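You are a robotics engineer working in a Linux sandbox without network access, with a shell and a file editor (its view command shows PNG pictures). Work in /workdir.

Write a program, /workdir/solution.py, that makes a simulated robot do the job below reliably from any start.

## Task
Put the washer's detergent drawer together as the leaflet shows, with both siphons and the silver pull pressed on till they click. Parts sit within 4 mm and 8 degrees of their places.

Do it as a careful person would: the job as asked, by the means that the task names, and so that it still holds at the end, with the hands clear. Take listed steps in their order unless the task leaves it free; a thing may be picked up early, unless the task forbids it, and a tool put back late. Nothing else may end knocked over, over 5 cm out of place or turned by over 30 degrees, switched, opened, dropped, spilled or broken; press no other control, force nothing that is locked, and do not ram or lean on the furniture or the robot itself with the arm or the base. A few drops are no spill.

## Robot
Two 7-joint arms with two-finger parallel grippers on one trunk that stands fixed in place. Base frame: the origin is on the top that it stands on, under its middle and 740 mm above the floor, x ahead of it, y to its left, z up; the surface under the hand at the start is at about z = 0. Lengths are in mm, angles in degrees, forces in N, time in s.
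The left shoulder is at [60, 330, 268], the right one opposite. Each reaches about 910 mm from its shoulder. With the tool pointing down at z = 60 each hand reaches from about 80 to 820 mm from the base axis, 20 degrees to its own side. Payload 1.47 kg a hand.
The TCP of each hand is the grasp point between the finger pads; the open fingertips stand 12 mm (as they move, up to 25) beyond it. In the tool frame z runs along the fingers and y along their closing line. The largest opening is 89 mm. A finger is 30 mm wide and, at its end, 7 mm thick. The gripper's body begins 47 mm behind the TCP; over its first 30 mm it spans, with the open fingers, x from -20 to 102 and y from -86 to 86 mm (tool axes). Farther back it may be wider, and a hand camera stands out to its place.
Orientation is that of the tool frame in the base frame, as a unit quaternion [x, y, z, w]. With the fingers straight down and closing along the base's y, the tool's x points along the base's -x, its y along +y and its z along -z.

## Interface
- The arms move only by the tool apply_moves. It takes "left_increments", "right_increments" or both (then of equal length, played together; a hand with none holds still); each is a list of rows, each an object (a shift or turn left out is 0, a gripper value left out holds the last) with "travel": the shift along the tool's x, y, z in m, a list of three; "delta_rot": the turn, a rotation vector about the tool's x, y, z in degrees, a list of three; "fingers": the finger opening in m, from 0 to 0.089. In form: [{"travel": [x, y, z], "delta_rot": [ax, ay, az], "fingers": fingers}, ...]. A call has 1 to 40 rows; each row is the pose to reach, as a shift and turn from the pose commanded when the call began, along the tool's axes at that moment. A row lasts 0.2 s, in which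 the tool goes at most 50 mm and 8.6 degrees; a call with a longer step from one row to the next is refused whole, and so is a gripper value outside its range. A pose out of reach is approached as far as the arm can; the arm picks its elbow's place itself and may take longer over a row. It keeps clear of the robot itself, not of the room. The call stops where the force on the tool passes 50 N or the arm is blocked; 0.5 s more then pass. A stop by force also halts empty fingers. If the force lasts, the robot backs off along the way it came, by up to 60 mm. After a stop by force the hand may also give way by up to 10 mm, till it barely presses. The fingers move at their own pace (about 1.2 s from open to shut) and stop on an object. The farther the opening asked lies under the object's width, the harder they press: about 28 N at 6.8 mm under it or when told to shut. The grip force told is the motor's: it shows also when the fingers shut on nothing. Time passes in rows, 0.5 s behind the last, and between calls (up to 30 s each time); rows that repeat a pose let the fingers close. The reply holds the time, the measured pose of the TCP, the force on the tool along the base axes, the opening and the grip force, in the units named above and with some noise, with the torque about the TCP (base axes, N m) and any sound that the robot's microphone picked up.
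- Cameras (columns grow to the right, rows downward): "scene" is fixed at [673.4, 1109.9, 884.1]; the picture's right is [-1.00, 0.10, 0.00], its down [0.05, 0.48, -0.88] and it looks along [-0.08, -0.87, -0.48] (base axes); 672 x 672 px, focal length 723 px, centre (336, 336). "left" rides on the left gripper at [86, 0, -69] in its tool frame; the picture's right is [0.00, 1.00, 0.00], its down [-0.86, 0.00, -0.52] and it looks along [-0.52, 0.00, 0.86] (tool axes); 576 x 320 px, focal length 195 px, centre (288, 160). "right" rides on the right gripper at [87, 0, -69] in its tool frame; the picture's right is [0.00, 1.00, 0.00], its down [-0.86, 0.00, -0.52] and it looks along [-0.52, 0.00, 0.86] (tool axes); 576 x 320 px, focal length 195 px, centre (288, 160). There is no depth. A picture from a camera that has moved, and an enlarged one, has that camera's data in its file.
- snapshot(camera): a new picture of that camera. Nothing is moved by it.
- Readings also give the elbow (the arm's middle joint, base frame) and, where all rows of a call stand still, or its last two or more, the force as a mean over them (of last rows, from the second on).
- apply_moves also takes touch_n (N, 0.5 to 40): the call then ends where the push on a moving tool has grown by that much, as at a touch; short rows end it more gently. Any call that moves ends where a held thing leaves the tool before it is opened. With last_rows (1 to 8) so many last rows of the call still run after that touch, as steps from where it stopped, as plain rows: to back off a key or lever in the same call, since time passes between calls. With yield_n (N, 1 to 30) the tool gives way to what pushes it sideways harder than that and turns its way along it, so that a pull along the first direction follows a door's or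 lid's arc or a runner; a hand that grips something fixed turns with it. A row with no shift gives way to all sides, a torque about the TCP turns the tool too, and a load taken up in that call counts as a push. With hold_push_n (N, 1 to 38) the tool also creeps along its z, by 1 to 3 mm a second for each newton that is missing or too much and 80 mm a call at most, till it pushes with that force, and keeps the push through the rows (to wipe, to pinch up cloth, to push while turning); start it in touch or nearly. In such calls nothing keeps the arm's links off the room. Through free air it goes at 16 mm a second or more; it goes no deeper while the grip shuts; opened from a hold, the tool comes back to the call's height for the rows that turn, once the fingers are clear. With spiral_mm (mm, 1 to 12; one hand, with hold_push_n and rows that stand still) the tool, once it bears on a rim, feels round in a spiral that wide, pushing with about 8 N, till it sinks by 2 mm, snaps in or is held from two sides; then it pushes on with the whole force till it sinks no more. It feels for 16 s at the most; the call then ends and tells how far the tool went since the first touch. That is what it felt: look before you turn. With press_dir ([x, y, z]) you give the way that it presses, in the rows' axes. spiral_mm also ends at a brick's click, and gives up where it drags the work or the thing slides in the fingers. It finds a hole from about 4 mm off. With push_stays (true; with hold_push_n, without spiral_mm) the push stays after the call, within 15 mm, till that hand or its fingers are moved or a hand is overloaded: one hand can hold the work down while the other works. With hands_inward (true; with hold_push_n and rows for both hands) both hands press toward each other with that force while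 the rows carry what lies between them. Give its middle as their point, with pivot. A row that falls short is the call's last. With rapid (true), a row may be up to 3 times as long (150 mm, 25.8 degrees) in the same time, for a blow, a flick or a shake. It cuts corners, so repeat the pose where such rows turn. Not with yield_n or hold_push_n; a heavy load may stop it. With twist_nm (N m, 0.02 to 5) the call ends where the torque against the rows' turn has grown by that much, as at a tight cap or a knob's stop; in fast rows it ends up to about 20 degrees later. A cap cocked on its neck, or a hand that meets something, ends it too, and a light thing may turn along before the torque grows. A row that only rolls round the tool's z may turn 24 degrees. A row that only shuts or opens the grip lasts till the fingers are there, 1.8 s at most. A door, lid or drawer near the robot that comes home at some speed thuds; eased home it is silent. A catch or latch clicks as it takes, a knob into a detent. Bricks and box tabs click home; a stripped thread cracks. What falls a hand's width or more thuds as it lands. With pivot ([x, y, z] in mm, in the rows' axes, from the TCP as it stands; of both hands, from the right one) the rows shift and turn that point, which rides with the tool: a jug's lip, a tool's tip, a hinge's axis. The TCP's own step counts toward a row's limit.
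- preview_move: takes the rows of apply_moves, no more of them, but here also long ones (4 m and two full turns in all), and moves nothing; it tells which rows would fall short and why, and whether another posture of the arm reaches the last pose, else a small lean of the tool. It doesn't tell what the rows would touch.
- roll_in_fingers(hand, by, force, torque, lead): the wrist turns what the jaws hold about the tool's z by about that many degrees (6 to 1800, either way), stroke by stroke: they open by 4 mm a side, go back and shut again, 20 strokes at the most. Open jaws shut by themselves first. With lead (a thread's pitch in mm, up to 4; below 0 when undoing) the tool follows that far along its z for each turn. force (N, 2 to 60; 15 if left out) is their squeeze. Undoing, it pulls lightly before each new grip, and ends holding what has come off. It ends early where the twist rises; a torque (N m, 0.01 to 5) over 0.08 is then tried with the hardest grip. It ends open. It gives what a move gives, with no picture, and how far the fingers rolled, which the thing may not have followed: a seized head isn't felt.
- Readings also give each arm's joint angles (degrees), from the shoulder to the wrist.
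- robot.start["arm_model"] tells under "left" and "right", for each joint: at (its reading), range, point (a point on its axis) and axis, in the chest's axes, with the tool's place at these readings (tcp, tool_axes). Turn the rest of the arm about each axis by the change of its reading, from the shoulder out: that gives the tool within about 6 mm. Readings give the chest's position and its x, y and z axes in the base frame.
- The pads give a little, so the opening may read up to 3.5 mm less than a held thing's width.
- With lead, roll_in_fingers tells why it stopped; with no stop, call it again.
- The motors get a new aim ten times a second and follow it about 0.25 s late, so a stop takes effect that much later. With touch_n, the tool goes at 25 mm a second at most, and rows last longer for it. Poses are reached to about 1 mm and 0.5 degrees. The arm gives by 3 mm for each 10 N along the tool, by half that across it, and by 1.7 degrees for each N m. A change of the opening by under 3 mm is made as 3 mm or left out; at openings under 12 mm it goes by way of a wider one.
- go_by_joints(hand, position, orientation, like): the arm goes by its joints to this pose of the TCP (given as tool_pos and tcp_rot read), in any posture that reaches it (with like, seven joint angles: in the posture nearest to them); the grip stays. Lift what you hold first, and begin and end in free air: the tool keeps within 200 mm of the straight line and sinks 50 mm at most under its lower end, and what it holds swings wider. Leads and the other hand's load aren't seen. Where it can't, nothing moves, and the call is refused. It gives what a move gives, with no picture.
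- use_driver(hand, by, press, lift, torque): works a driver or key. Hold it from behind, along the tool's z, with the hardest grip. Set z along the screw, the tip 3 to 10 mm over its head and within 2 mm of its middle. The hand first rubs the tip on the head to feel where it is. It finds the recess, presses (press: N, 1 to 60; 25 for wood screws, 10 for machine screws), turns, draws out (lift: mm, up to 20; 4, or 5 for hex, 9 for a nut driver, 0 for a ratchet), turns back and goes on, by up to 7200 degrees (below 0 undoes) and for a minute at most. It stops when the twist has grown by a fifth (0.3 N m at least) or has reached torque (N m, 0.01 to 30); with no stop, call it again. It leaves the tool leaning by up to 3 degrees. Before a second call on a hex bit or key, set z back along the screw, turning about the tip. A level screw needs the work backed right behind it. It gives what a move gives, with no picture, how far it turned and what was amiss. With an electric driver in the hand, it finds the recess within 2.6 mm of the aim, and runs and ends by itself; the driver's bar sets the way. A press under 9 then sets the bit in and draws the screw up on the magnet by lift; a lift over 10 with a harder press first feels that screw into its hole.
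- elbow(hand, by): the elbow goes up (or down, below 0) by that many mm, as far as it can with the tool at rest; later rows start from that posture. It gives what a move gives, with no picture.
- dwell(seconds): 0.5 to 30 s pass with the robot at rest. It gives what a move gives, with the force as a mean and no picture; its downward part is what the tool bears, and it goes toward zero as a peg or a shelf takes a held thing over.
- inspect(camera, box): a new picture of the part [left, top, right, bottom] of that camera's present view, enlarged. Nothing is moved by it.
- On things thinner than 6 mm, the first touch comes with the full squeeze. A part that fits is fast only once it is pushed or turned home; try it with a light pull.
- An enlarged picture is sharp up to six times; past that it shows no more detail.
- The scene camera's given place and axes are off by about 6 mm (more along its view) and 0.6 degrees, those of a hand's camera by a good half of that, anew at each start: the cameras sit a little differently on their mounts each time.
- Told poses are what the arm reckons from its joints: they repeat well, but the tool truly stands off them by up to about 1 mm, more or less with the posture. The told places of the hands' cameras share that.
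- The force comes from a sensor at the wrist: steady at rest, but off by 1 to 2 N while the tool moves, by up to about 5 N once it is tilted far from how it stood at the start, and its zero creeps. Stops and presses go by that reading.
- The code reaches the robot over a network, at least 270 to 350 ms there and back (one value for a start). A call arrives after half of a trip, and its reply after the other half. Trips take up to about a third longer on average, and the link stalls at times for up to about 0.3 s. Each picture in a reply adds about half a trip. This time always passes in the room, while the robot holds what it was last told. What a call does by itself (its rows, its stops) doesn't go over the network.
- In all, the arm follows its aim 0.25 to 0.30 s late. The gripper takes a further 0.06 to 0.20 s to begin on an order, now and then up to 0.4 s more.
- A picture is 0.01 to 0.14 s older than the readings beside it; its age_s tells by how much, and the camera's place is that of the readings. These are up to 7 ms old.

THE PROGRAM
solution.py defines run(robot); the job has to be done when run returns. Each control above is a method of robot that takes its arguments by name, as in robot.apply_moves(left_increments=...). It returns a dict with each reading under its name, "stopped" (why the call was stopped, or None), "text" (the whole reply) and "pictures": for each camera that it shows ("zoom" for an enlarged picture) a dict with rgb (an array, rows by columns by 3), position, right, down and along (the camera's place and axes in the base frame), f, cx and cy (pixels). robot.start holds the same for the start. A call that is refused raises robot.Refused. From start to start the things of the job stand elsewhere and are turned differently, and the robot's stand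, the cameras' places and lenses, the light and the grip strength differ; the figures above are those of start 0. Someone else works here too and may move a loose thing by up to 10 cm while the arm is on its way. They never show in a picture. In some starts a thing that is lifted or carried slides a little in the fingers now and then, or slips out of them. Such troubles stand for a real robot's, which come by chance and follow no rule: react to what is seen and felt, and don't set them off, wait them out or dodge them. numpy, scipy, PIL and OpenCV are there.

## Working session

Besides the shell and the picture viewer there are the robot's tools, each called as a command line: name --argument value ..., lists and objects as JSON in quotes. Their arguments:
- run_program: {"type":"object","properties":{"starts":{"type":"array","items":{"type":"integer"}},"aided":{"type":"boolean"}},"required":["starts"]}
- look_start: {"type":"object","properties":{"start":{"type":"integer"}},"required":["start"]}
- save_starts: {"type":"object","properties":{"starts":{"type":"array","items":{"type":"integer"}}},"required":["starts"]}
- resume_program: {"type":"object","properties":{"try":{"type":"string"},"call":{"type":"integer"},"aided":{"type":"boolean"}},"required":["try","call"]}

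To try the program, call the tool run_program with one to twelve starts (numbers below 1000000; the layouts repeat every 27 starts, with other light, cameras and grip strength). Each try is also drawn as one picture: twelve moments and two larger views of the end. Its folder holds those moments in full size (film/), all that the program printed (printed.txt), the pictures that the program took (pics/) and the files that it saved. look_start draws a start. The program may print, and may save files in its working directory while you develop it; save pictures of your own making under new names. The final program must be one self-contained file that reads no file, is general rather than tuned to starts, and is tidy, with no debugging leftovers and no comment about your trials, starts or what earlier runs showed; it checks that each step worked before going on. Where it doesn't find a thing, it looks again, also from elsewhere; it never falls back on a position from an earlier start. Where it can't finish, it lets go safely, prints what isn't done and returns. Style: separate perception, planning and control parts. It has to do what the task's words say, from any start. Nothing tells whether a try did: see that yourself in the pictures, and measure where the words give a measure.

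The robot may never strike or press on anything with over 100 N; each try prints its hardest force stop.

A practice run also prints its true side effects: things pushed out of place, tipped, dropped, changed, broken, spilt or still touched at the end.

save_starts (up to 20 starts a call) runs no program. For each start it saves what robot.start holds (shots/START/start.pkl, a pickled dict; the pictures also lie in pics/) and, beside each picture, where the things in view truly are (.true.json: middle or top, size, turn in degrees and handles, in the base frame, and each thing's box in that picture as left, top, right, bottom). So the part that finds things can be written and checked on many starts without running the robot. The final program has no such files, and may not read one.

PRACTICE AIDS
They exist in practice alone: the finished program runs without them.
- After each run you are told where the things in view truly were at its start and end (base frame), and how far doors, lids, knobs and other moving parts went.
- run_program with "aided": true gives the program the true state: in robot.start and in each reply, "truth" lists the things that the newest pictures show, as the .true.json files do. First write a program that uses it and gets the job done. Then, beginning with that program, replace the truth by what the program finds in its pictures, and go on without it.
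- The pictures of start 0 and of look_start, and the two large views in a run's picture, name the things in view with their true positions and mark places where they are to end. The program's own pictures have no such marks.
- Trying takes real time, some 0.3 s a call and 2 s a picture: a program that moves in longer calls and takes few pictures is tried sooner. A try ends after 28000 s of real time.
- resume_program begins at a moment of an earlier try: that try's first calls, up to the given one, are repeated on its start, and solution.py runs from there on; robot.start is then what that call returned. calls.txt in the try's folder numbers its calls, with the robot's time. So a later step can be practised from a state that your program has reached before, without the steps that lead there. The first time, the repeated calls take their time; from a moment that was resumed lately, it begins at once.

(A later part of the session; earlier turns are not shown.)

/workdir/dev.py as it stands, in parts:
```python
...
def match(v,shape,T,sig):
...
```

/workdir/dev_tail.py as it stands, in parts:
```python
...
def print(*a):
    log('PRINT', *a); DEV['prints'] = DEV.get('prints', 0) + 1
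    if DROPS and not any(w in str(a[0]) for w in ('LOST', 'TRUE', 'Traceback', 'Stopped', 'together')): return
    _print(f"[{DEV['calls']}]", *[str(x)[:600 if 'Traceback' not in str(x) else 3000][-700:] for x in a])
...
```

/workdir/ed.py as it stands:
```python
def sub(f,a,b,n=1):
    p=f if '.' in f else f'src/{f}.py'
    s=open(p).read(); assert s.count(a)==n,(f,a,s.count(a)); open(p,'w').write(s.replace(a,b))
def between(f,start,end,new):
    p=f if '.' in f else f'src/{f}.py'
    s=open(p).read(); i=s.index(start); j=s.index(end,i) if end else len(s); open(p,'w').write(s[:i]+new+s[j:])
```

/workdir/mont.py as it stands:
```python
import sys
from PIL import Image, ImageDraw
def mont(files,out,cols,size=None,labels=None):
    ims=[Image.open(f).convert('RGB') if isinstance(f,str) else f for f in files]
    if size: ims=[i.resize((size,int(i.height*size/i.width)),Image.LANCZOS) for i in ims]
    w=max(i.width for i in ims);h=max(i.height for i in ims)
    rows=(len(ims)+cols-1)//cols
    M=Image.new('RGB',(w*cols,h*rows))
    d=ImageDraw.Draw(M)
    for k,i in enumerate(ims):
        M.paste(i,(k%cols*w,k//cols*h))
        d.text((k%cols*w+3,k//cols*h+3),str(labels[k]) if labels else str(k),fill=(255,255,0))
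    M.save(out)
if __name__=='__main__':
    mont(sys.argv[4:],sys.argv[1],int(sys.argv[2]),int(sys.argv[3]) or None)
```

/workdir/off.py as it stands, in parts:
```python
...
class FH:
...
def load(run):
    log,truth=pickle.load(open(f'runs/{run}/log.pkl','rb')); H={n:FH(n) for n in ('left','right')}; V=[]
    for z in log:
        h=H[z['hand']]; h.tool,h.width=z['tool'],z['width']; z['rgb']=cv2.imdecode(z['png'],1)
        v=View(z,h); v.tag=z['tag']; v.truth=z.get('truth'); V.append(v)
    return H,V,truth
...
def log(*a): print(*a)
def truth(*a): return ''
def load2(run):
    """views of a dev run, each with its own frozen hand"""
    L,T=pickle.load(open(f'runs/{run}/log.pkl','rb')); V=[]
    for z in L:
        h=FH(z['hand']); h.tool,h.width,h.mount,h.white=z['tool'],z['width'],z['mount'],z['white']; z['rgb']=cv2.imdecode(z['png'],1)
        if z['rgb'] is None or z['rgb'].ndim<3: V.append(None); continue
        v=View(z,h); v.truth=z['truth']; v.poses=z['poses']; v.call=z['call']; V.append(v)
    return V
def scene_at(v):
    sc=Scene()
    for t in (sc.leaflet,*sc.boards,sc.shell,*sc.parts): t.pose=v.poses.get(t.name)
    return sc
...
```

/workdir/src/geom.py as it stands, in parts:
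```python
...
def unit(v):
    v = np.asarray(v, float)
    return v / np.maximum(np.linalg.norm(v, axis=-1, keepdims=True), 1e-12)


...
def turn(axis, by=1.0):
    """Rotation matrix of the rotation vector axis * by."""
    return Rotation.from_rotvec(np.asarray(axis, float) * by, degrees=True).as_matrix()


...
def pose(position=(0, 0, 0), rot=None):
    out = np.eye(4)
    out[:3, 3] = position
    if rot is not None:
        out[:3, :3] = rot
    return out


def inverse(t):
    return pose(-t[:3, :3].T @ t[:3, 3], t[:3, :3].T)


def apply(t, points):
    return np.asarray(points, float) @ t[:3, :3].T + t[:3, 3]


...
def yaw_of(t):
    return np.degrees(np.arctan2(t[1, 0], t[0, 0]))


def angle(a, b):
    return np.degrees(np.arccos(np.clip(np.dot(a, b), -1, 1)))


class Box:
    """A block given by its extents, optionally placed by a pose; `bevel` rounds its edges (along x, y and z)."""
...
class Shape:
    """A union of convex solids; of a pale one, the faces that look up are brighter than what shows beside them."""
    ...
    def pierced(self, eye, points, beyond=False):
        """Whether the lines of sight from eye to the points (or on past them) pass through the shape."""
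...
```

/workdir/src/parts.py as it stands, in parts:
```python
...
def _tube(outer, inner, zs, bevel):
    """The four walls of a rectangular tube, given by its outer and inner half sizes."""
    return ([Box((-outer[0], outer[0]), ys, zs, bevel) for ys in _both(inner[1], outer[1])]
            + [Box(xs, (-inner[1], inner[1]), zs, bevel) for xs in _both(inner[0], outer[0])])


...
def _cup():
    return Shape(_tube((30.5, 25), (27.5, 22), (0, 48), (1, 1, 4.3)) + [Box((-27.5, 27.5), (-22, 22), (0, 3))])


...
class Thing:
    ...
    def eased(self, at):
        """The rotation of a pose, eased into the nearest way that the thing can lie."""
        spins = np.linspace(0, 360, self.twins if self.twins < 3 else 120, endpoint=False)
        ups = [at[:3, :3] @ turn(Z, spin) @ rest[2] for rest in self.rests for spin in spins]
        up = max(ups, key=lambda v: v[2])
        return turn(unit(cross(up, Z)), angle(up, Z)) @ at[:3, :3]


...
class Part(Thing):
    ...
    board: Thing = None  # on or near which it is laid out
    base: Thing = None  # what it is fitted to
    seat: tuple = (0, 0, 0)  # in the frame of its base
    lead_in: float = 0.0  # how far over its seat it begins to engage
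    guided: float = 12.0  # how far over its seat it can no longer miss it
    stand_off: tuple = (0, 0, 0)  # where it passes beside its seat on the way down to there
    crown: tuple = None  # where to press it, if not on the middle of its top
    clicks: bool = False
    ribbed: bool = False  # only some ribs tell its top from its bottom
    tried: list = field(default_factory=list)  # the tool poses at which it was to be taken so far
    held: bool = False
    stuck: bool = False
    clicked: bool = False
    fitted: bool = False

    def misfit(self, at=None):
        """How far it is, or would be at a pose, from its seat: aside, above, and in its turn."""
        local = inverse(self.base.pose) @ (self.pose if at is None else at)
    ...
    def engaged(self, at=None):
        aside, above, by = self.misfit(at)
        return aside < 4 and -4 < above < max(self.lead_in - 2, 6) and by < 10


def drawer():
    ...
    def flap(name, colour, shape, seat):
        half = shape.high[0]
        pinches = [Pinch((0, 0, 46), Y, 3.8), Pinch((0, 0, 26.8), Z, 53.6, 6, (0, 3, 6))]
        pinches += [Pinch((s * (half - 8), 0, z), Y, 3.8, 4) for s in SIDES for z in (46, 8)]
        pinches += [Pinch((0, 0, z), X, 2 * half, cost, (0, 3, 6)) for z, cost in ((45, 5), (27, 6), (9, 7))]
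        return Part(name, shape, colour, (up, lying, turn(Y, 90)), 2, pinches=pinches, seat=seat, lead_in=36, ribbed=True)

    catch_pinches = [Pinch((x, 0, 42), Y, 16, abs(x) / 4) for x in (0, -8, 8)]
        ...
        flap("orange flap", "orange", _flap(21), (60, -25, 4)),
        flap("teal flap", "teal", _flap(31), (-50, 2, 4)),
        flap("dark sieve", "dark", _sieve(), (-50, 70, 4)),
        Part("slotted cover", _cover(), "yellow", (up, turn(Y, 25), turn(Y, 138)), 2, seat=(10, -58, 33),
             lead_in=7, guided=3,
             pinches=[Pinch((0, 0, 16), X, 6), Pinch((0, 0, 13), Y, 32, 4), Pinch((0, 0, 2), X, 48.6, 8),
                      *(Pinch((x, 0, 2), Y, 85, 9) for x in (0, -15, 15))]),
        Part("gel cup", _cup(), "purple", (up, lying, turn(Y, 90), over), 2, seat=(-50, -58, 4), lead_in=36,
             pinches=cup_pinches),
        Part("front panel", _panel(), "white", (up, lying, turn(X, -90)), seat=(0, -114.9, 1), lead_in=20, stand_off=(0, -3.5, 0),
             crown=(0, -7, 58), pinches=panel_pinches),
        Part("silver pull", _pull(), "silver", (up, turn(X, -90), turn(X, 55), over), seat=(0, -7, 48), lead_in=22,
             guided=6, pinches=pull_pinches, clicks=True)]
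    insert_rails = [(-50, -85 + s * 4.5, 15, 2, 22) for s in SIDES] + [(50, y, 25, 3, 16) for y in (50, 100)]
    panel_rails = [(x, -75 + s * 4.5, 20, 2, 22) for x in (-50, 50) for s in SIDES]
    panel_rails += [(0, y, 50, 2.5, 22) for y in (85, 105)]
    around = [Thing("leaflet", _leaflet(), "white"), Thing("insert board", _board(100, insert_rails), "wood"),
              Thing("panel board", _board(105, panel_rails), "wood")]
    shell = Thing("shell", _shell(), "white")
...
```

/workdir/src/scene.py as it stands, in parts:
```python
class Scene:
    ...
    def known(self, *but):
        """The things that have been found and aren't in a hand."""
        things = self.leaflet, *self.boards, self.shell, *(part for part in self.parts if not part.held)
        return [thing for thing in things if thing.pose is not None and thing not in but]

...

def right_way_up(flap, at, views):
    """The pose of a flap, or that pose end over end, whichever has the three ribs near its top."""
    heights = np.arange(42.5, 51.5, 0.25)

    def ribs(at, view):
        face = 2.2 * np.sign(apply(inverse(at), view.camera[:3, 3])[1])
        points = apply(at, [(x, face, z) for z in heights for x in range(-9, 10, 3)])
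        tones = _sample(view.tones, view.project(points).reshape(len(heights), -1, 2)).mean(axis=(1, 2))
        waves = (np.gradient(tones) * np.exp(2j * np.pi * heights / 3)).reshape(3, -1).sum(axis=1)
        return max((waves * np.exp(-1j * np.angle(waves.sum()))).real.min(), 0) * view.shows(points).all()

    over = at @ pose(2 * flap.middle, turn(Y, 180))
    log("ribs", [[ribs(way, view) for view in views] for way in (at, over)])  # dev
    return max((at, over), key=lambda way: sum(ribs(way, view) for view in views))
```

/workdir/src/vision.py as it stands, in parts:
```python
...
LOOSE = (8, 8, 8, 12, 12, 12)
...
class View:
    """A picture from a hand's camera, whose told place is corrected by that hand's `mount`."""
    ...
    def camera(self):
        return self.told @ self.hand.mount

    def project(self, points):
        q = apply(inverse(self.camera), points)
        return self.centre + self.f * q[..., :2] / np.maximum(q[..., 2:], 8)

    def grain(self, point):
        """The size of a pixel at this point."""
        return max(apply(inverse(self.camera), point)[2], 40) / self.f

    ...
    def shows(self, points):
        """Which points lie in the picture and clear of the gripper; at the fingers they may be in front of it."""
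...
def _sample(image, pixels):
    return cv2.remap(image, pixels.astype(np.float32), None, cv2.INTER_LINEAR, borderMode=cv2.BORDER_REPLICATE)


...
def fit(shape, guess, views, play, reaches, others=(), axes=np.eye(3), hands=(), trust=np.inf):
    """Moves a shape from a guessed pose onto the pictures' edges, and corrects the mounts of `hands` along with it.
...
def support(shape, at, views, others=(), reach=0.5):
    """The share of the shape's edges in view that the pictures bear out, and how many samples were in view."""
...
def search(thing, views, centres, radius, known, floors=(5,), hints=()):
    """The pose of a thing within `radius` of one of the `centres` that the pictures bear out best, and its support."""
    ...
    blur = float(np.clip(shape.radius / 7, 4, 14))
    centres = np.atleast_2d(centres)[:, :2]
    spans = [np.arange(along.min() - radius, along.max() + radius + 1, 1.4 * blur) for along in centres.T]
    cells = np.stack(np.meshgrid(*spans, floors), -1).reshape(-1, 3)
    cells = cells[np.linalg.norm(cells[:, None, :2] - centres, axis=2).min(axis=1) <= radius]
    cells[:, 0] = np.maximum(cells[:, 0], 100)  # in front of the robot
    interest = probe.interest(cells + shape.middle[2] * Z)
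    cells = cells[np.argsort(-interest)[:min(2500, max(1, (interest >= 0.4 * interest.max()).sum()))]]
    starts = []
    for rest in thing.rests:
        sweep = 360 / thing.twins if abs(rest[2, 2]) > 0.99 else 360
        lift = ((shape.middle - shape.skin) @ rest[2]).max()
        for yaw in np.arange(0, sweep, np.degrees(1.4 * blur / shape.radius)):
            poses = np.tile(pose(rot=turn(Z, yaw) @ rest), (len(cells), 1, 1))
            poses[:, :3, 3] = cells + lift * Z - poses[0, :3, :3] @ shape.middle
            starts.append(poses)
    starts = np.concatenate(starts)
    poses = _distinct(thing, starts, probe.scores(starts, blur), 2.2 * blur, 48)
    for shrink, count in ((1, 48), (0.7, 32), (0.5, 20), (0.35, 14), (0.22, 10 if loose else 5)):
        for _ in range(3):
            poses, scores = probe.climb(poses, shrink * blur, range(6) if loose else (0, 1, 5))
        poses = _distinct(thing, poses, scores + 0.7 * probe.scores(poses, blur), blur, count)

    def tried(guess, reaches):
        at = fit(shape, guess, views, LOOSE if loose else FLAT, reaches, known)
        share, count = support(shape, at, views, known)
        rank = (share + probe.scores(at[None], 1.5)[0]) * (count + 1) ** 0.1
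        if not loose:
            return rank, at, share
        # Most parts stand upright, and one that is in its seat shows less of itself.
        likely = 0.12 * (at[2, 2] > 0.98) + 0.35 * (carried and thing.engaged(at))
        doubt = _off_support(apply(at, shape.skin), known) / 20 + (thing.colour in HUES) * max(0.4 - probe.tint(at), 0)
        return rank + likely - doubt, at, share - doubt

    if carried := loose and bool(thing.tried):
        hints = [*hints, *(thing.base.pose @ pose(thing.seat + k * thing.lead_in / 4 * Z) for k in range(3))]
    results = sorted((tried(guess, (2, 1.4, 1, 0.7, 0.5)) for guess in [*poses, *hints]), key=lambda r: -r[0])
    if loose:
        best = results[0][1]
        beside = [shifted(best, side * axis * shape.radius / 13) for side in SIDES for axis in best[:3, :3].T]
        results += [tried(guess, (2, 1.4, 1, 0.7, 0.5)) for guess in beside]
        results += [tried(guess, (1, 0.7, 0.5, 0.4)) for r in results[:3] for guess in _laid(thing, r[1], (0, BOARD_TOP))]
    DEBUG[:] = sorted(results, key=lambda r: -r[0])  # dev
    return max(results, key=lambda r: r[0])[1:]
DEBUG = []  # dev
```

View /workdir/pics/m.png

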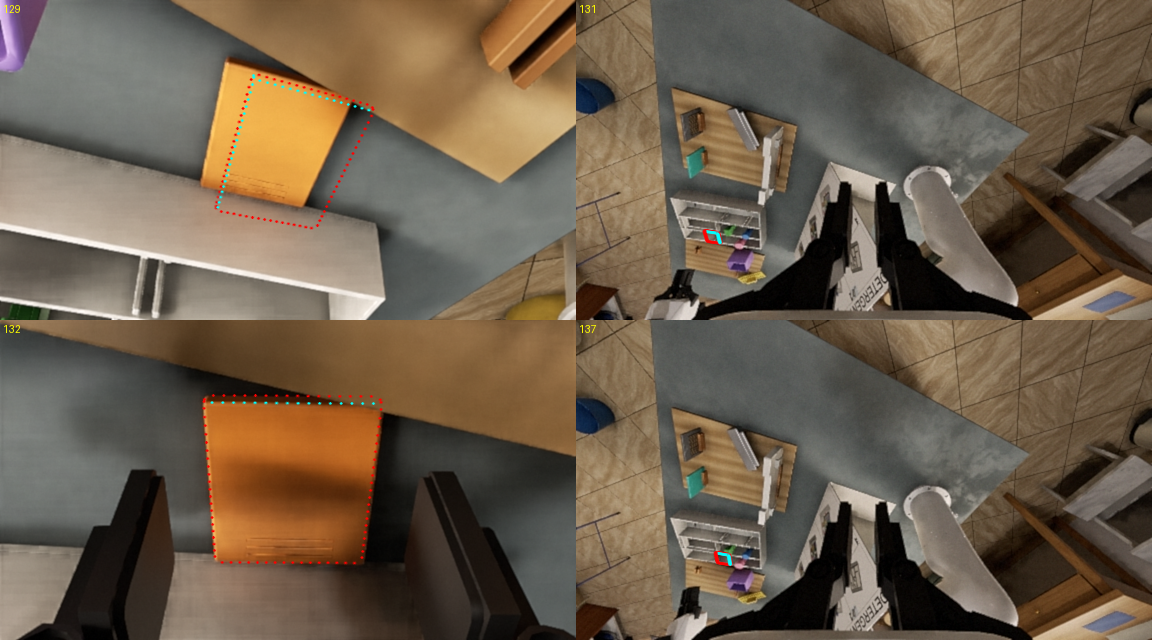

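```bash
cd /workdir && ls runs/019_start10 | head -20; grep -E "^ *(37[3-6]|39[5-8])[ :.]" runs/019_start10/calls.txt | cut -c1-330; python - <<'EOF'
exec(open('off.py').read())
V=load2('019_start10')
for i in (126,132,138):
    v=V[i]; print(v.tool[:3].round(2), v.width, v.truth['orange flap']['centre'], v.truth['detergent drawer shell']['centre'])
EOF
```

```text
calls.txt
film
film.png
log.pkl
log.txt
pics
printed.txt
solution.py
state_152.pkl
state_210.pkl
state_318.pkl
state_515.pkl
state_563.pkl
state_665.pkl
state_75.pkl
state_760.pkl
state_803.pkl
state_894.pkl
373 739.9 s apply_moves
374 742.5 s apply_moves
375 743.6 s apply_moves
376 745.8 s apply_moves
395 787.0 s apply_moves
396 790.2 s apply_moves
397 791.3 s apply_moves
398 794.0 s apply_movesTraceback (most recent call last):
  File "<stdin>", line 4, in <module>
AttributeError: 'View' object has no attribute 'width'
```

```bash
cd /workdir && cat > v2.py <<'EOF'
"""v2.py run:id,id run:id ... raw montage"""
exec(open('off.py').read())
ims=[];L=[]
for a in sys.argv[1:]:
    r,ids=a.split(':'); Ls,T=pickle.load(open(f'runs/{r}/log.pkl','rb'))
    for i in map(int,ids.split(',')): ims.append(Image.fromarray(cv2.imdecode(Ls[i]['png'],1))); L.append(f'{r[4:]} {i}')
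mont(ims,'pics/m.png',3,480,L)
EOF
python v2.py 019_start7:408,409,410,386,387,388 019_start24:188,189,190 019_start5:224,225,226
```

```text
(no output)
```

View /workdir/pics/m.png

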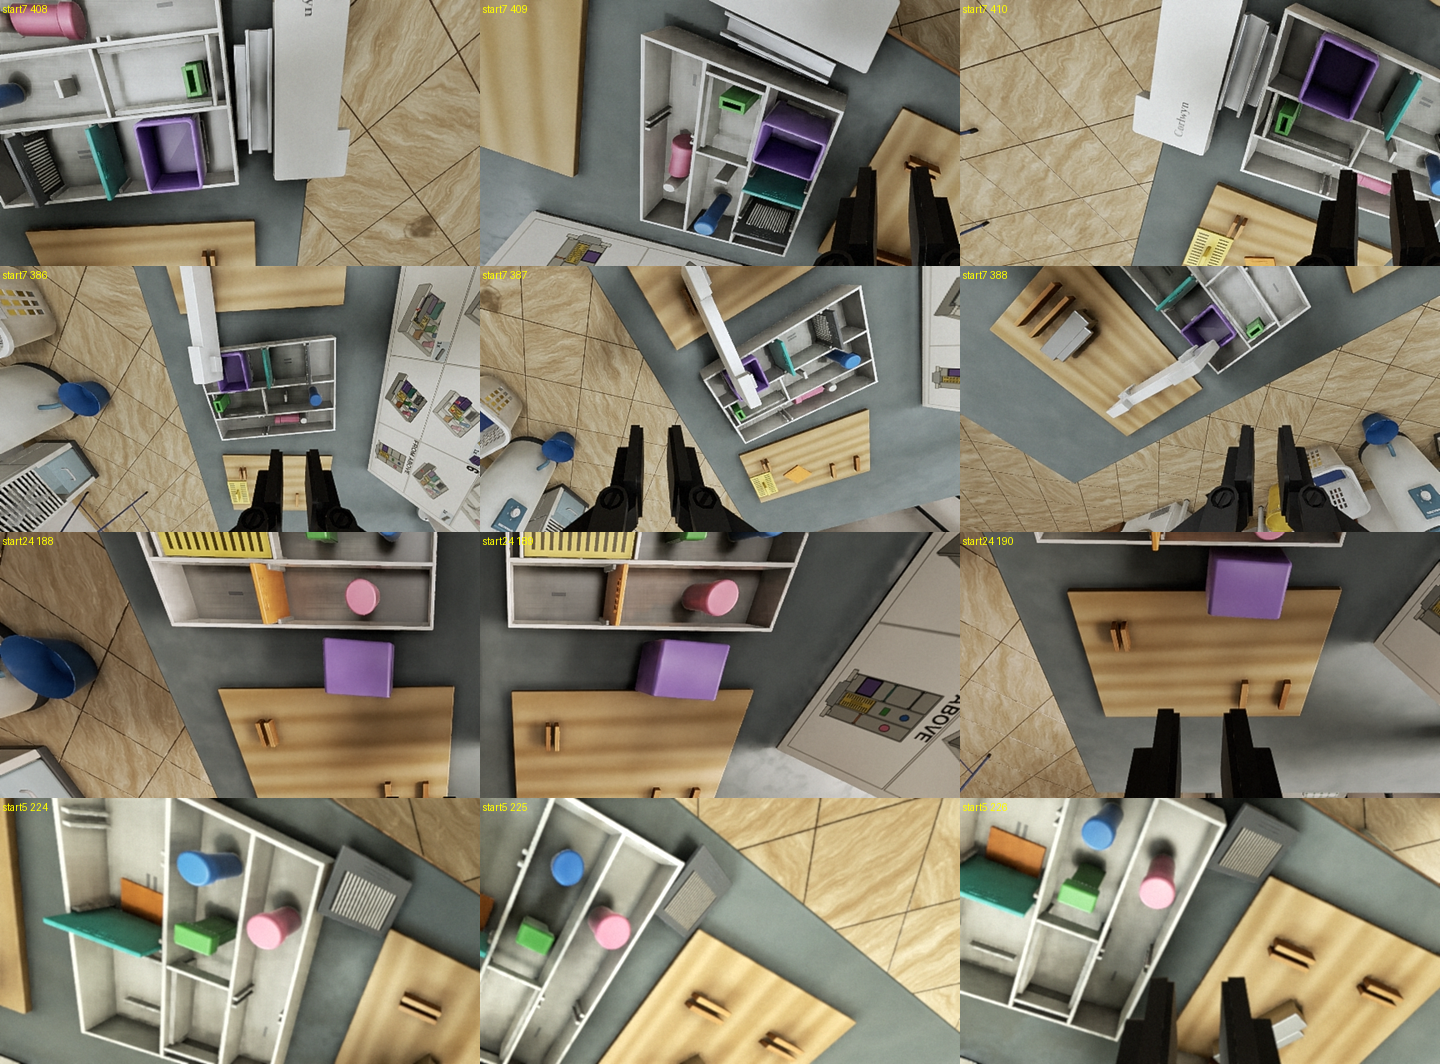

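```bash
cd /workdir && rm -rf src_ctx6 && cp -r src src_ctx6 && cat > mkset.py <<'EOF'
"""collects close looks at fallen parts -> sets/fallen.pkl"""
import re,pickle,glob,os,numpy as np
TN={'front panel':'drawer front panel','silver pull':'silver drawer pull'}
out=[]
for run in sorted(glob.glob('runs/019*')+glob.glob('runs/02*')+glob.glob('runs/03*')):
    if not os.path.exists(run+'/log.pkl'): continue
    L,T=pickle.load(open(run+'/log.pkl','rb')); carried=set(); seen={}
    for line in open(run+'/log.txt'):
        m=re.match(r'\[(\d+) v(\d+) \d+s\] (.*)',line)
        if not m: continue
        v,txt=int(m[2]),m[3]
        d=re.match(r'PRINT The ([a-z ]+):',txt)
        if d: carried.add(d[1])
        f=re.match(r'find ([a-z ]+) 38 (-?[\d.]+)',txt)
        if f and f[1] in carried:
            z=L[v]; tr=z['truth'].get(TN.get(f[1],f[1])); views=[y for y in L[max(v-2,0):v+1] if y['hand']==z['hand']]
            if not tr or z['poses'].get(f[1]) is None: continue
            key=(f[1],tuple(np.round(np.array(tr['centre'])/6)),round(tr['tilt']/10))
            if np.linalg.norm((z['poses'][f[1]][:3,3]-tr['centre'])[:2])>75 or tr['centre'][2]>90: continue
            seen[key]=seen.get(key,0)+1
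            if seen[key]<=2: out.append(dict(run=run[5:],v=v,name=f[1],views=views,truth=tr))
os.makedirs('sets',exist_ok=True); pickle.dump(out,open('sets/fallen.pkl','wb')); print(len(out))
EOF
python mkset.py; cat > t34.py <<'EOF'
"""t34.py half(0|1|-) [filter] : close-look regression on fallen parts"""
exec(open('off.py').read())
def log(*a): pass
S=pickle.load(open('sets/fallen.pkl','rb')); half=sys.argv[1]; flt=sys.argv[2] if len(sys.argv)>2 else ''
def mk(z):
    h=FH(z['hand']); h.tool,h.width,h.mount,h.white=z['tool'],z['width'],z['mount'],z['white']; z=dict(z,rgb=cv2.imdecode(z['png'],1)); v=View(z,h); v.poses=z['poses']; return v
ok=n=0; t0=time.time(); low=[]
for k,c in enumerate(S):
    if (half!='-' and k%2!=int(half)) or not any(f in f"{c['run']}:{c['v']} {c['name']}" for f in flt.split(',')): continue
    V=[mk(z) for z in c['views']]; sc=scene_at(V[-1]); p=next(p for p in sc.parts if p.name==c['name']); p.tried=[np.eye(4)]; tr=c['truth']
    if np.linalg.norm((p.middle-tr['centre'])[:2])>38: continue
    at,share=search(p,V,p.middle,38,sc.known(p),(4,40),[p.pose])
    if p.ribbed and at[2,2]<0.9: at=right_way_up(p.shape,at,V)
    def judge(at):
        d=np.linalg.norm(apply(at,p.shape.middle)-tr['centre']); tilt=angle(at[:3,2],Z); dy=(yaw_of(at)-tr['yaw']+180/p.twins)%(360/p.twins)-180/p.twins
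        return d<3.6 and abs(tilt-tr['tilt'])<7 and (p.twins>2 or abs(dy)<8 or abs(at[2,0])>0.9), f"d={d:.1f} tilt {tilt:.0f}/{tr['tilt']:.0f} dyaw {dy:.0f}"
    good,txt=judge(at); n+=1; ok+=good
    if not good or flt:
        alt=next(((i,r) for i,r in enumerate(DEBUG) if judge(r[1])[0]),None); bad=next(((i,r) for i,r in enumerate(DEBUG) if not judge(r[1])[0]),None)
        print(c['run'][4:],c['v'],p.name,'OK' if good else 'BAD',txt,f'share {share:.2f} rank {DEBUG[0][0]:.2f}','| true',alt and f'#{alt[0]} {alt[1][0]:.2f} {alt[1][2]:.2f}','| false',bad and f'{bad[1][0]:.2f} {bad[1][2]:.2f}',flush=True)
    elif share<0.6: low.append(f'{p.name[:6]}{share:.2f}')
print(ok,'of',n,f'{time.time()-t0:.0f}s','low',*low)
EOF
export OMP_NUM_THREADS=1 OPENBLAS_NUM_THREADS=1; (python t34.py 0 > o1.txt 2>&1 & python t34.py 1 > o2.txt 2>&1; wait); cat o1.txt o2.txt
```

```text
87
40 of 40 59s low silver0.54
start7 410 silver pull BAD d=2.2 tilt 71/180 dyaw 180 share 0.84 rank 2.08 | true None | false 2.08 0.84
36 of 37 54s low silver0.51
```

```bash
cd /workdir && exec 2>&1; export OMP_NUM_THREADS=1 OPENBLAS_NUM_THREADS=1; python - <<'EOF'
exec(open('ed.py').read())
sub('t34.py',"if np.linalg.norm((p.middle-tr['centre'])[:2])>38: continue","if np.linalg.norm((p.middle-tr['centre'])[:2])>55: continue")
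EOF
python t34.py - "start7:388,start24:190,start24:198,start5:226,start5:245,pull"
```

```text
start10 351 silver pull OK d=1.7 tilt 177/177 dyaw 1 share 0.69 rank 1.93 | true #0 1.93 0.69 | false 1.59 0.54
start10 356 silver pull OK d=1.5 tilt 176/177 dyaw 1 share 0.75 rank 2.35 | true #0 2.35 0.75 | false 1.99 0.64
start24 190 gel cup BAD d=1.3 tilt 102/80 dyaw -1 share 0.78 rank 2.35 | true #10 2.18 0.67 | false 2.35 0.78
start24 198 gel cup OK d=0.8 tilt 89/90 dyaw -0 share 0.70 rank 2.44 | true #0 2.44 0.70 | false 2.35 0.60
start24 266 silver pull OK d=1.4 tilt 56/55 dyaw 0 share 0.83 rank 2.36 | true #0 2.36 0.83 | false 1.43 0.46
start24 271 silver pull OK d=0.8 tilt 27/26 dyaw -0 share 0.81 rank 2.19 | true #0 2.19 0.81 | false 1.53 0.52
start24 277 silver pull OK d=1.2 tilt 56/55 dyaw -0 share 0.54 rank 2.09 | true #0 2.09 0.54 | false 1.42 0.34
start24 283 silver pull OK d=1.4 tilt 57/55 dyaw 0 share 0.51 rank 1.93 | true #0 1.93 0.51 | false 1.19 0.24
start4 343 silver pull OK d=1.7 tilt 171/171 dyaw -0 share 0.77 rank 2.29 | true #0 2.29 0.77 | false 2.06 0.67
start4 348 silver pull OK d=3.2 tilt 170/171 dyaw -0 share 0.73 rank 2.39 | true #0 2.39 0.73 | false 2.16 0.69
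start5 226 dark sieve BAD d=16.0 tilt 90/90 dyaw -86 share 0.36 rank 1.24 | true None | false 1.24 0.36
start5 245 dark sieve BAD d=14.2 tilt 87/90 dyaw -89 share 0.47 rank 1.48 | true None | false 1.48 0.47
start5 644 silver pull OK d=1.0 tilt 87/90 dyaw -0 share 0.71 rank 2.33 | true #0 2.33 0.71 | false 1.83 0.51
start5 652 silver pull OK d=1.6 tilt 1/0 dyaw -0 share 0.66 rank 2.03 | true #0 2.03 0.66 | false 1.74 0.53
start7 388 front panel BAD d=9.4 tilt 13/13 dyaw 180 share 0.71 rank 1.96 | true None | false 1.96 0.71
start7 410 silver pull BAD d=2.2 tilt 71/180 dyaw 180 share 0.84 rank 2.08 | true None | false 2.08 0.84
start7 415 silver pull OK d=1.4 tilt 178/180 dyaw -0 share 0.68 rank 2.04 | true #0 2.04 0.68 | false 1.87 0.70
12 of 17 26s low
```

```bash
cd /workdir && exec 2>&1; export OMP_NUM_THREADS=1 OPENBLAS_NUM_THREADS=1; cat > t35.py <<'EOF'
exec(open('off.py').read())
V=load2('019_start24'); ims=[]
for i in (188,189,190,192,193,194,196,197,198,202,203,208):
    v=V[i]; c=v.project(np.array(v.truth['gel cup']['centre'],float)); r=int(50/v.grain(np.array(v.truth['gel cup']['centre'],float)))
    ims.append(Image.fromarray(v.rgb).crop((c[0]-r,c[1]-r,c[0]+r,c[1]+r)).resize((230,230),Image.BICUBIC))
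mont(ims,'pics/m.png',6,230,[188,189,190,192,193,194,196,197,198,202,203,208])
EOF
python t35.py
```

```text
(no output)
```

View /workdir/pics/m.png

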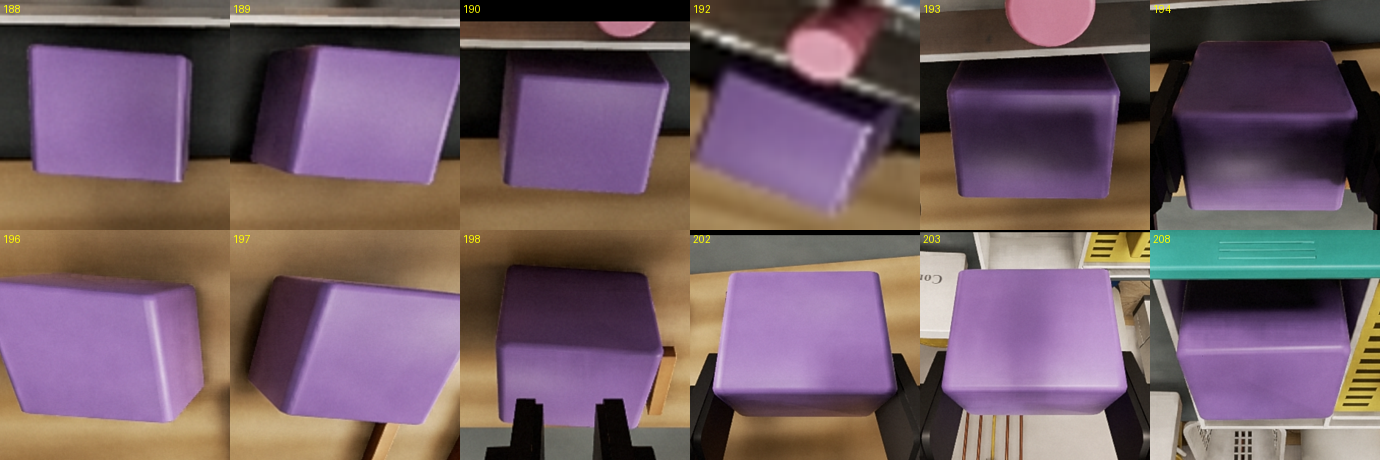

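```bash
cd /workdir && exec 2>&1; export OMP_NUM_THREADS=1 OPENBLAS_NUM_THREADS=1; python - <<'EOF'
exec(open('ed.py').read())
sub('parts',"return Shape(_tube((30.5, 25), (27.5, 22), (0, 48), (1, 1, 4.3)) + [Box((-27.5, 27.5), (-22, 22), (0, 3))])",
 "return Shape(_tube((30.5, 25), (27.5, 22), (4, 48), (1, 1, 4.3)) + [Box((-30.5, 30.5), (-25, 25), (0, 9), 4.3)])")
EOF
cat > t36.py <<'EOF'
"""flip margins on logged close looks"""
exec(open('off.py').read()); import re
name=sys.argv[1]; rows=[]
for run in sorted(glob.glob('runs/01[789]*')):
    if not os.path.exists(run+'/log.pkl'): continue
    L,T=pickle.load(open(run+'/log.pkl','rb'))
    for line in open(run+'/log.txt'):
        m=re.match(r'\[(\d+) v(\d+) \d+s\] (find %s 38|FINAL %s)'%(name,name),line)
        if not m: continue
        v=int(m[2]); V=[]
        for z in L[v-2:v+1]:
            h=FH(z['hand']); h.tool,h.width,h.mount,h.white=z['tool'],z['width'],z['mount'],z['white']; z=dict(z,rgb=cv2.imdecode(z['png'],1)); w=View(z,h); w.poses=z['poses']; V.append(w)
        sc=scene_at(V[-1]); p=next(p for p in sc.parts if p.name==name); tr=L[v]['truth'].get(TN.get(name,name))
        if 'find' in m[3]: p.pose=L[v+1]['poses'].get(name)
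        if p.pose is None or np.linalg.norm(p.middle-tr['centre'])>12: continue
        piv=p.shape.middle if 'cup' in name else np.array([0,-7,35.]); res=[]
        for ax in ((0*X,X) if 'cup' in name else (0*X,Z,X,Y)):
            at=fit(p.shape,p.pose@pose(piv,turn(ax,180))@pose(-piv),V,LOOSE,(2,1.4,1,0.7,0.5),sc.known(p)); s,w=support(p.shape,at,V,sc.known(p))
            good=abs(angle(at[:3,2],Z)-tr['tilt'])<8 and np.linalg.norm(apply(at,p.shape.middle)-tr['centre'])<4
            res.append((good,s,w))
        g=[r for r in res if r[0]]; b=[r for r in res if not r[0]]
        if len(g)!=1: print(run[5:],v,'amb',np.round(res,2).tolist()); continue
        ev=lambda r,k:(r[1]-k)*r[2]
        rows.append([min(ev(g[0],k)-ev(r,k) for r in b) for k in (0.3,0.45,0.6)]+[min(g[0][1]-r[1] for r in b)*100])
        if min(rows[-1])<4: print(run[5:],v,m[3][:5],'tilt',tr['tilt'],np.round(rows[-1]),np.round(g[0][1:],2),np.round(max(b,key=lambda r:r[1])[1:],2))
print(len(rows),np.percentile(rows,[0,10,50],axis=0).round())
EOF
(python t36.py "gel cup" > o1.txt 2>&1 & python t36.py "front panel" > o2.txt 2>&1; wait); tail -25 o1.txt | cut -c1-150; tail -22 o2.txt | cut -c1-150
```

```text
017_start0 192 FINAL tilt 0 [ 12.  -7. -27. -13.] [  0.54 276.  ] [  0.67 148.  ]
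017_start25 232 FINAL tilt 0 [36. 24. 11.  2.] [  0.69 230.  ] [  0.67 145.  ]
018_start13 205 FINAL tilt 0 [ 14.   5.  -5. -10.] [  0.66 146.  ] [ 0.76 83.  ]
018_start17 170 FINAL tilt 0 [ -3. -16. -30. -21.] [  0.5 189.5] [  0.71 100.  ]
018_start17 184 FINAL tilt 0 [24. 11. -3. -6.] [  0.65 223.  ] [  0.71 133.  ]
018_start6 210 FINAL tilt 0 [  8.  -4. -15. -12.] [  0.54 168.  ] [ 0.66 91.  ]
018_start8 181 FINAL tilt 0 [  8.  -9. -27. -11.] [  0.54 297.  ] [  0.64 179.  ]
018_start8 195 FINAL tilt 0 [ 14.  -1. -16.  -7.] [  0.53 219.  ] [  0.59 122.  ]
018_start9 186 FINAL tilt 0 [76. 51. 25.  4.] [  0.72 311.  ] [  0.68 141.  ]
019_start10 278 find  tilt 0 [43. 25.  7. -3.] [  0.71 381.5 ] [  0.73 260.  ]
019_start10 287 find  tilt 0 [37. 21.  4. -0.] [  0.63 281.  ] [  0.63 169.  ]
019_start10 392 FINAL tilt 0 [21. 14.  8.  4.] [  0.71 123.  ] [ 0.67 79.  ]
019_start24 190 find  tilt 80 [-2.  3.  8.  6.] [  0.83 226.  ] [  0.77 259.  ]
019_start24 198 amb [[1.0, 0.61, 390.0], [1.0, 0.76, 259.0]]
019_start24 420 FINAL tilt 180 [-7.  7. 21. 13.] [  0.71 148.  ] [  0.58 242.  ]
019_start4 384 FINAL tilt 0 [62. 44. 26.  1.] [  0.81 220.  ] [  0.79 100.  ]
019_start5 589 find  tilt 35 [ 19.   4. -12.  -7.] [  0.63 322.5 ] [  0.71 217.  ]
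019_start5 594 find  tilt 35 [50. 32. 15.  3.] [  0.66 383.  ] [  0.64 267.  ]
019_start5 672 FINAL tilt 0 [  6.  -7. -20. -12.] [  0.6 261.5] [  0.71 173.  ]
019_start7 362 find  tilt 0 [89. 58. 28.  0.] [  0.74 382.  ] [  0.73 179.  ]
019_start7 451 FINAL tilt 0 [34. 21.  8.  1.] [  0.68 171.  ] [ 0.67 85.  ]
28 [[ -7. -16. -30. -21.]
 [  4.  -7. -22. -12.]
 [ 35.  21.  10.   2.]]
018_start8 181 FINAL tilt 2 [ 12.   2. -11.  -5.] [  0.6 291.5] [  0.65 204.  ]
018_start8 195 FINAL tilt 2 [33. 15. -3. -0.] [  0.58 363.5 ] [  0.59 244.5 ]
018_start9 186 FINAL tilt 1 [15.  5. -7. -6.] [  0.66 305.5 ] [  0.72 218.5 ]
019_start10 304 amb [[1.0, 0.75, 535.0], [0.0, 0.63, 647.5], [0.0, 0.35, 654.0], [1.0, 0.41, 539.5]]
019_start10 309 amb [[1.0, 0.79, 541.5], [0.0, 0.68, 636.0], [0.0, 0.37, 640.0], [1.0, 0.44, 541.5]]
019_start10 314 amb [[1.0, 0.79, 536.0], [0.0, 0.69, 631.5], [0.0, 0.38, 630.5], [1.0, 0.44, 534.0]]
019_start10 319 amb [[1.0, 0.82, 539.5], [0.0, 0.71, 635.0], [0.0, 0.39, 633.5], [1.0, 0.45, 536.0]]
019_start10 324 amb [[1.0, 0.79, 535.0], [0.0, 0.68, 630.0], [0.0, 0.38, 629.5], [1.0, 0.44, 532.0]]
019_start10 329 amb [[1.0, 0.8, 542.5], [0.0, 0.7, 636.5], [0.0, 0.38, 637.0], [1.0, 0.45, 540.5]]
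019_start10 334 amb [[1.0, 0.81, 538.0], [0.0, 0.7, 633.5], [0.0, 0.39, 634.0], [1.0, 0.45, 535.5]]
019_start10 339 amb [[1.0, 0.81, 541.0], [0.0, 0.7, 635.0], [0.0, 0.39, 634.0], [1.0, 0.45, 535.5]]
019_start10 392 amb [[1.0, 0.76, 308.5], [0.0, 0.63, 380.0], [0.0, 0.38, 374.5], [1.0, 0.46, 302.0]]
019_start24 220 amb [[1.0, 0.75, 747.5], [0.0, 0.79, 606.0], [0.0, 0.49, 638.5], [1.0, 0.46, 759.0]]
019_start24 228 amb [[1.0, 0.77, 620.0], [0.0, 0.83, 511.0], [0.0, 0.41, 498.0], [1.0, 0.4, 604.5]]
019_start24 420 FINAL tilt 2 [12.  3. -6. -3.] [  0.61 304.  ] [  0.64 244.5 ]
019_start4 384 FINAL tilt 2 [22. 13.  4. -2.] [  0.74 268.  ] [  0.75 209.5 ]
019_start5 607 find  tilt 0 [21. 18. 15.  3.] [  0.69 496.  ] [  0.66 477.5 ]
019_start5 616 find  tilt 2 [ 4. -2. -8. -1.] [  0.56 530.  ] [  0.57 490.5 ]
019_start5 672 FINAL tilt 2 [ -3. -14. -26. -11.] [  0.54 261.5 ] [  0.65 184.  ]
23 [[ -3. -14. -26. -11.]
 [  5.  -1. -13.  -6.]
 [ 21.  13.   1.  -2.]]
```

```bash
cd /workdir && exec 2>&1; export OMP_NUM_THREADS=1 OPENBLAS_NUM_THREADS=1; cat > t37.py <<'EOF'
"""cup: open or closed end"""
exec(open('off.py').read()); import re
name='gel cup'; out={0:[],1:[]}
def hollow(at,view):
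    eye=unit(apply(inverse(at),view.camera[:3,3])-(0,0,48))
    if eye[2]<0.35: return None
    g=np.stack(np.meshgrid(np.arange(-24,24.1,2),np.arange(-18,18.1,2),48),-1)[:,:,0]
    P=apply(at,g); ok=view.shows(P.reshape(-1,3)).reshape(P.shape[:2])
    if ok.mean()<0.7: return None
    t=_sample(view.tones,view.project(P)).mean(axis=2)
    lap=np.abs(cv2.Laplacian(cv2.GaussianBlur(t,(0,0),0.7),cv2.CV_32F))[1:-1,1:-1][ok[1:-1,1:-1]]
    ring=np.array([(x,y,48) for x in (-29,29) for y in range(-18,19,4)]+[(x,y,48) for y in (-23.5,23.5) for x in range(-24,25,4)],float)
    inner=ring*(1,1,1)-4*np.sign(ring)*np.c_[np.abs(ring[:,0])>28,np.abs(ring[:,1])>23,0*ring[:,0]]
    a,b=(_sample(view.tones,view.project(apply(at,p))[None])[0].mean(axis=1) for p in (ring,inner)); k=view.shows(apply(at,ring))
    return np.percentile(lap,90)*100,(a-b)[k].mean()*100,eye[2],view.grain(at[:3,3])
for run in sorted(glob.glob('runs/01[789]*')):
    if not os.path.exists(run+'/log.pkl'): continue
    L,T=pickle.load(open(run+'/log.pkl','rb'))
    for line in open(run+'/log.txt'):
        m=re.match(r'\[(\d+) v(\d+) \d+s\] (find %s 38|FINAL %s|glance %s)'%(name,name,name),line)
        if not m: continue
        v=int(m[2]); V=[]
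        for z in L[v-2*('glance' not in m[3]):v+1]:
            h=FH(z['hand']); h.tool,h.width,h.mount,h.white=z['tool'],z['width'],z['mount'],z['white']; z=dict(z,rgb=cv2.imdecode(z['png'],1)); w=View(z,h); w.poses=z['poses']; V.append(w)
        sc=scene_at(V[-1]); p=next(p for p in sc.parts if p.name==name); tr=L[v]['truth'].get(TN.get(name,name))
        if 'FINAL' not in m[3]: p.pose=L[v+1]['poses'].get(name,p.pose)
        if p.pose is None or np.linalg.norm(p.middle-tr['centre'])>4: continue
        if run.endswith('019_start24') and v>185: 
            closed=True
        else: closed=False
        for w in V:
            r=hollow(p.pose,w)
            if r: out[closed].append(r)
            if r and (closed or r[1]<5): print(run[5:],v,closed,np.round(r,2))
for k in out: print(k,len(out[k]),np.percentile(out[k],[0,5,25,50,100],axis=0).round(1)[:,:2].tolist())
EOF
python t37.py | tail -30
```

```text
019_start24 186 True [  7.31 107.22   0.75   0.39]
019_start24 193 True [42.46  6.68  0.35  0.36]
019_start24 198 True [ 2.5  12.77  0.65  0.48]
019_start24 208 True [1.39 2.95 0.56 0.38]
019_start24 420 True [ 0.84 -3.2   0.68  1.16]
019_start24 420 True [ 1.2  -7.13  0.84  1.3 ]
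0 88 [[5.2, 10.8], [6.7, 36.6], [12.3, 62.7], [16.6, 80.7], [32.9, 123.7]]
1 6 [[0.8, -7.1], [0.9, -6.1], [1.2, -1.7], [1.9, 4.8], [42.5, 107.2]]
```

```bash
cd /workdir && exec 2>&1; export OMP_NUM_THREADS=1 OPENBLAS_NUM_THREADS=1; grep -h "\] ribs" runs/019*/log.txt runs/018*/log.txt | cut -c1-100 | head -12; python - <<'EOF'
exec(open('ed.py').read())
sub('parts',"    ribbed: bool = False  # only some ribs tell its top from its bottom\n","    mark: str = None  # the detail that tells which way round it is, where its outline doesn't\n")
sub('parts',"lead_in=36, ribbed=True)",'lead_in=36,\n                    mark="ribs")')
sub('parts',"             pinches=cup_pinches),",'             pinches=cup_pinches, mark="rim"),')
sub('parts',"crown=(0, -7, 58), pinches=panel_pinches),",'crown=(0, -7, 58), pinches=panel_pinches, mark="hooks"),')
between('scene',"def right_way_up(",None,'''def _ribs(flap, at, view, _):
    """How plainly three ribs show near a flap's top."""
    heights, face = np.arange(42.5, 51.5, 0.25), 2.2 * np.sign(apply(inverse(at), view.camera[:3, 3])[1])
    points = apply(at, [(x, face, z) for z in heights for x in range(-9, 10, 3)])
    tones = _sample(view.tones, view.project(points).reshape(len(heights), -1, 2)).mean(axis=(1, 2))
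    waves = (np.gradient(tones) * np.exp(2j * np.pi * heights / 3)).reshape(3, -1).sum(axis=1)
    return max((waves * np.exp(-1j * np.angle(waves.sum()))).real.min(), 0) * view.shows(points).all()


def _rim(cup, at, view, others):
    """How much brighter than its inside the cup's rim shows, beyond what the rounded edges of its bottom do."""
    eye, around = view.camera[:3, 3], unit(turn(Z, np.arange(0, 360, 10)[:, None]) @ X)
    square = around / np.abs(around).max(axis=1, keepdims=True)
    rim, inside = (apply(at, square * (29 - inset, 23.5 - inset, 0) + cup.high[2] * Z) for inset in (0, 4))
    seen = view.shows(rim) & (unit(eye - rim) @ at[:3, 2] > 0.3)
    for other in others:
        seen &= ~other.shape.pierced(apply(inverse(other.pose), eye), apply(inverse(other.pose), rim))
    rim, inside = _sample(view.tones, view.project(np.stack([rim, inside]))).mean(axis=2)
    return ((rim - inside - 0.22) * seen).mean()


def _hooks(panel, at, view, others):
    """How many more of the panel's edges the picture bears out than it would by chance."""
    share, count = support(panel, at, [view], others)
    return (share - 0.3) * count


def right_way_round(part, at, views, others):
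    """A part's pose, or that pose turned about, whichever shows its mark better."""
    plainness, pivot, axis = {"ribs": (_ribs, part.shape.middle, Y), "rim": (_rim, part.shape.middle, Y),
                              "hooks": (_hooks, -7 * Y, Z)}[part.mark]
    about = fit(part.shape, at @ pose(pivot, turn(axis, 180)) @ pose(-pivot), views, LOOSE, (1, 0.7, 0.5), others)
    log("mark", part.name, [[100 * plainness(part.shape, way, view, others) for view in views] for way in (at, about)])  # dev
    return max((at, about), key=lambda way: sum(plainness(part.shape, way, view, others) for view in views))
''')
sub('vision','''    starts = []
    for rest in thing.rests:
        sweep''','''    carried, starts = loose and bool(thing.tried), []
    leaning = [turn(axis, 30) @ rest for rest in thing.rests for axis in (X, -X, Y, -Y) if carried and len(cells) < 400]
    for rest in (*thing.rests, *leaning):
        sweep''')
sub('vision',"    if carried := loose and bool(thing.tried):\n","    if carried:\n")
sub('vision',"(0.35, 14), (0.22, 10 if loose else 5)):","(0.35, 16), (0.22, 14 if carried else 10 if loose else 5)):")
sub('vision',"        likely = 0.12 * (at[2, 2] > 0.98) + 0.35 * (carried and thing.engaged(at))\n",
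"        resting = angle(at[2, :3], thing.eased(at)[2]) < 5\n        likely = 0.12 * (at[2, 2] > 0.98) + 0.08 * resting + 0.35 * (carried and thing.engaged(at))\n")
sub('vision',"        # Most parts stand upright, and one that is in its seat shows less of itself.","        # Most parts stand upright, few lean on something, and one that is in its seat shows less of itself.")
sub('t34.py',"if p.ribbed and at[2,2]<0.9: at=right_way_up(p.shape,at,V)","if p.mark: at=right_way_round(p,at,V,sc.known(p))")
sub('t34.py',"def log(*a): pass","def log(*a):\n    if len(sys.argv)>3: print(a[1],np.round(a[2],1).tolist())")
sub('mkset.py',">75 or",">130 or")
EOF
python mkset.py; (python t34.py 0 > o1.txt 2>&1 & python t34.py 1 > o2.txt 2>&1; wait); cat o1.txt o2.txt
```

```text
[349 v123 685s] ribs [[0.00 0 0] [0.02 0.03 0.00]]
[366 v129 724s] ribs [[0.04 0.09 0.00] [0 0.00 0]]
[387 v135 768s] ribs [[0.04 0 0.00] [0 0 0.00]]
[410 v141 818s] ribs [[0.04 0 0] [0.00 0 0.02]]
[432 v147 862s] ribs [[0.02 0 0.01] [0 0 0]]
[452 v153 901s] ribs [[0.01 0.03 0] [0.00 0.00 0]]
[481 v161 960s] ribs [[0.02 0.08 0.18] [0 0.00 0]]
[502 v167 1000s] ribs [[0.00 0 0.00] [0.03 0.20 0.17]]
[305 v106 570s] ribs [[0.28 0.12 0.16] [0 0.00 0.00]]
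[516 v220 1099s] ribs [[0.01 0.07 0.00] [0 0.01 0]]
[524 v225 1112s] ribs [[0.09 0.16 0.10] [0 0 0]]
[533 v230 1127s] ribs [[0.10 0.07 0.06] [0.01 0 0]]
91
start10 123 orange flap BAD d=1.9 tilt 90/82 dyaw -1 share 0.72 rank 1.94 | true #9 1.89 0.68 | false 1.94 0.72
start10 351 silver pull BAD d=9.3 tilt 96/177 dyaw -179 share 0.62 rank 1.66 | true None | false 1.66 0.62
start24 145 dark sieve BAD d=1.5 tilt 175/4 dyaw -1 share 0.77 rank 2.40 | true #0 2.40 0.77 | false 2.14 0.61
start24 190 gel cup BAD d=2.2 tilt 170/80 dyaw -1 share 0.60 rank 2.25 | true #5 2.04 0.62 | false 2.25 0.60
36 of 40 80s low front 0.54 silver0.51
start10 199 dark sieve BAD d=319.8 tilt 178/3 dyaw 3 share 0.46 rank 1.25 | true None | false 1.25 0.46
start24 198 gel cup BAD d=1.4 tilt 179/90 dyaw -0 share 0.77 rank 2.50 | true #8 2.44 0.76 | false 2.50 0.77
start5 162 teal flap BAD d=1.2 tilt 178/2 dyaw 0 share 0.81 rank 2.62 | true #0 2.62 0.81 | false 2.10 0.61
start7 410 silver pull BAD d=9.5 tilt 22/180 dyaw 180 share 0.83 rank 1.90 | true None | false 1.90 0.83
38 of 42 87s low silver0.54 dark s0.60
```

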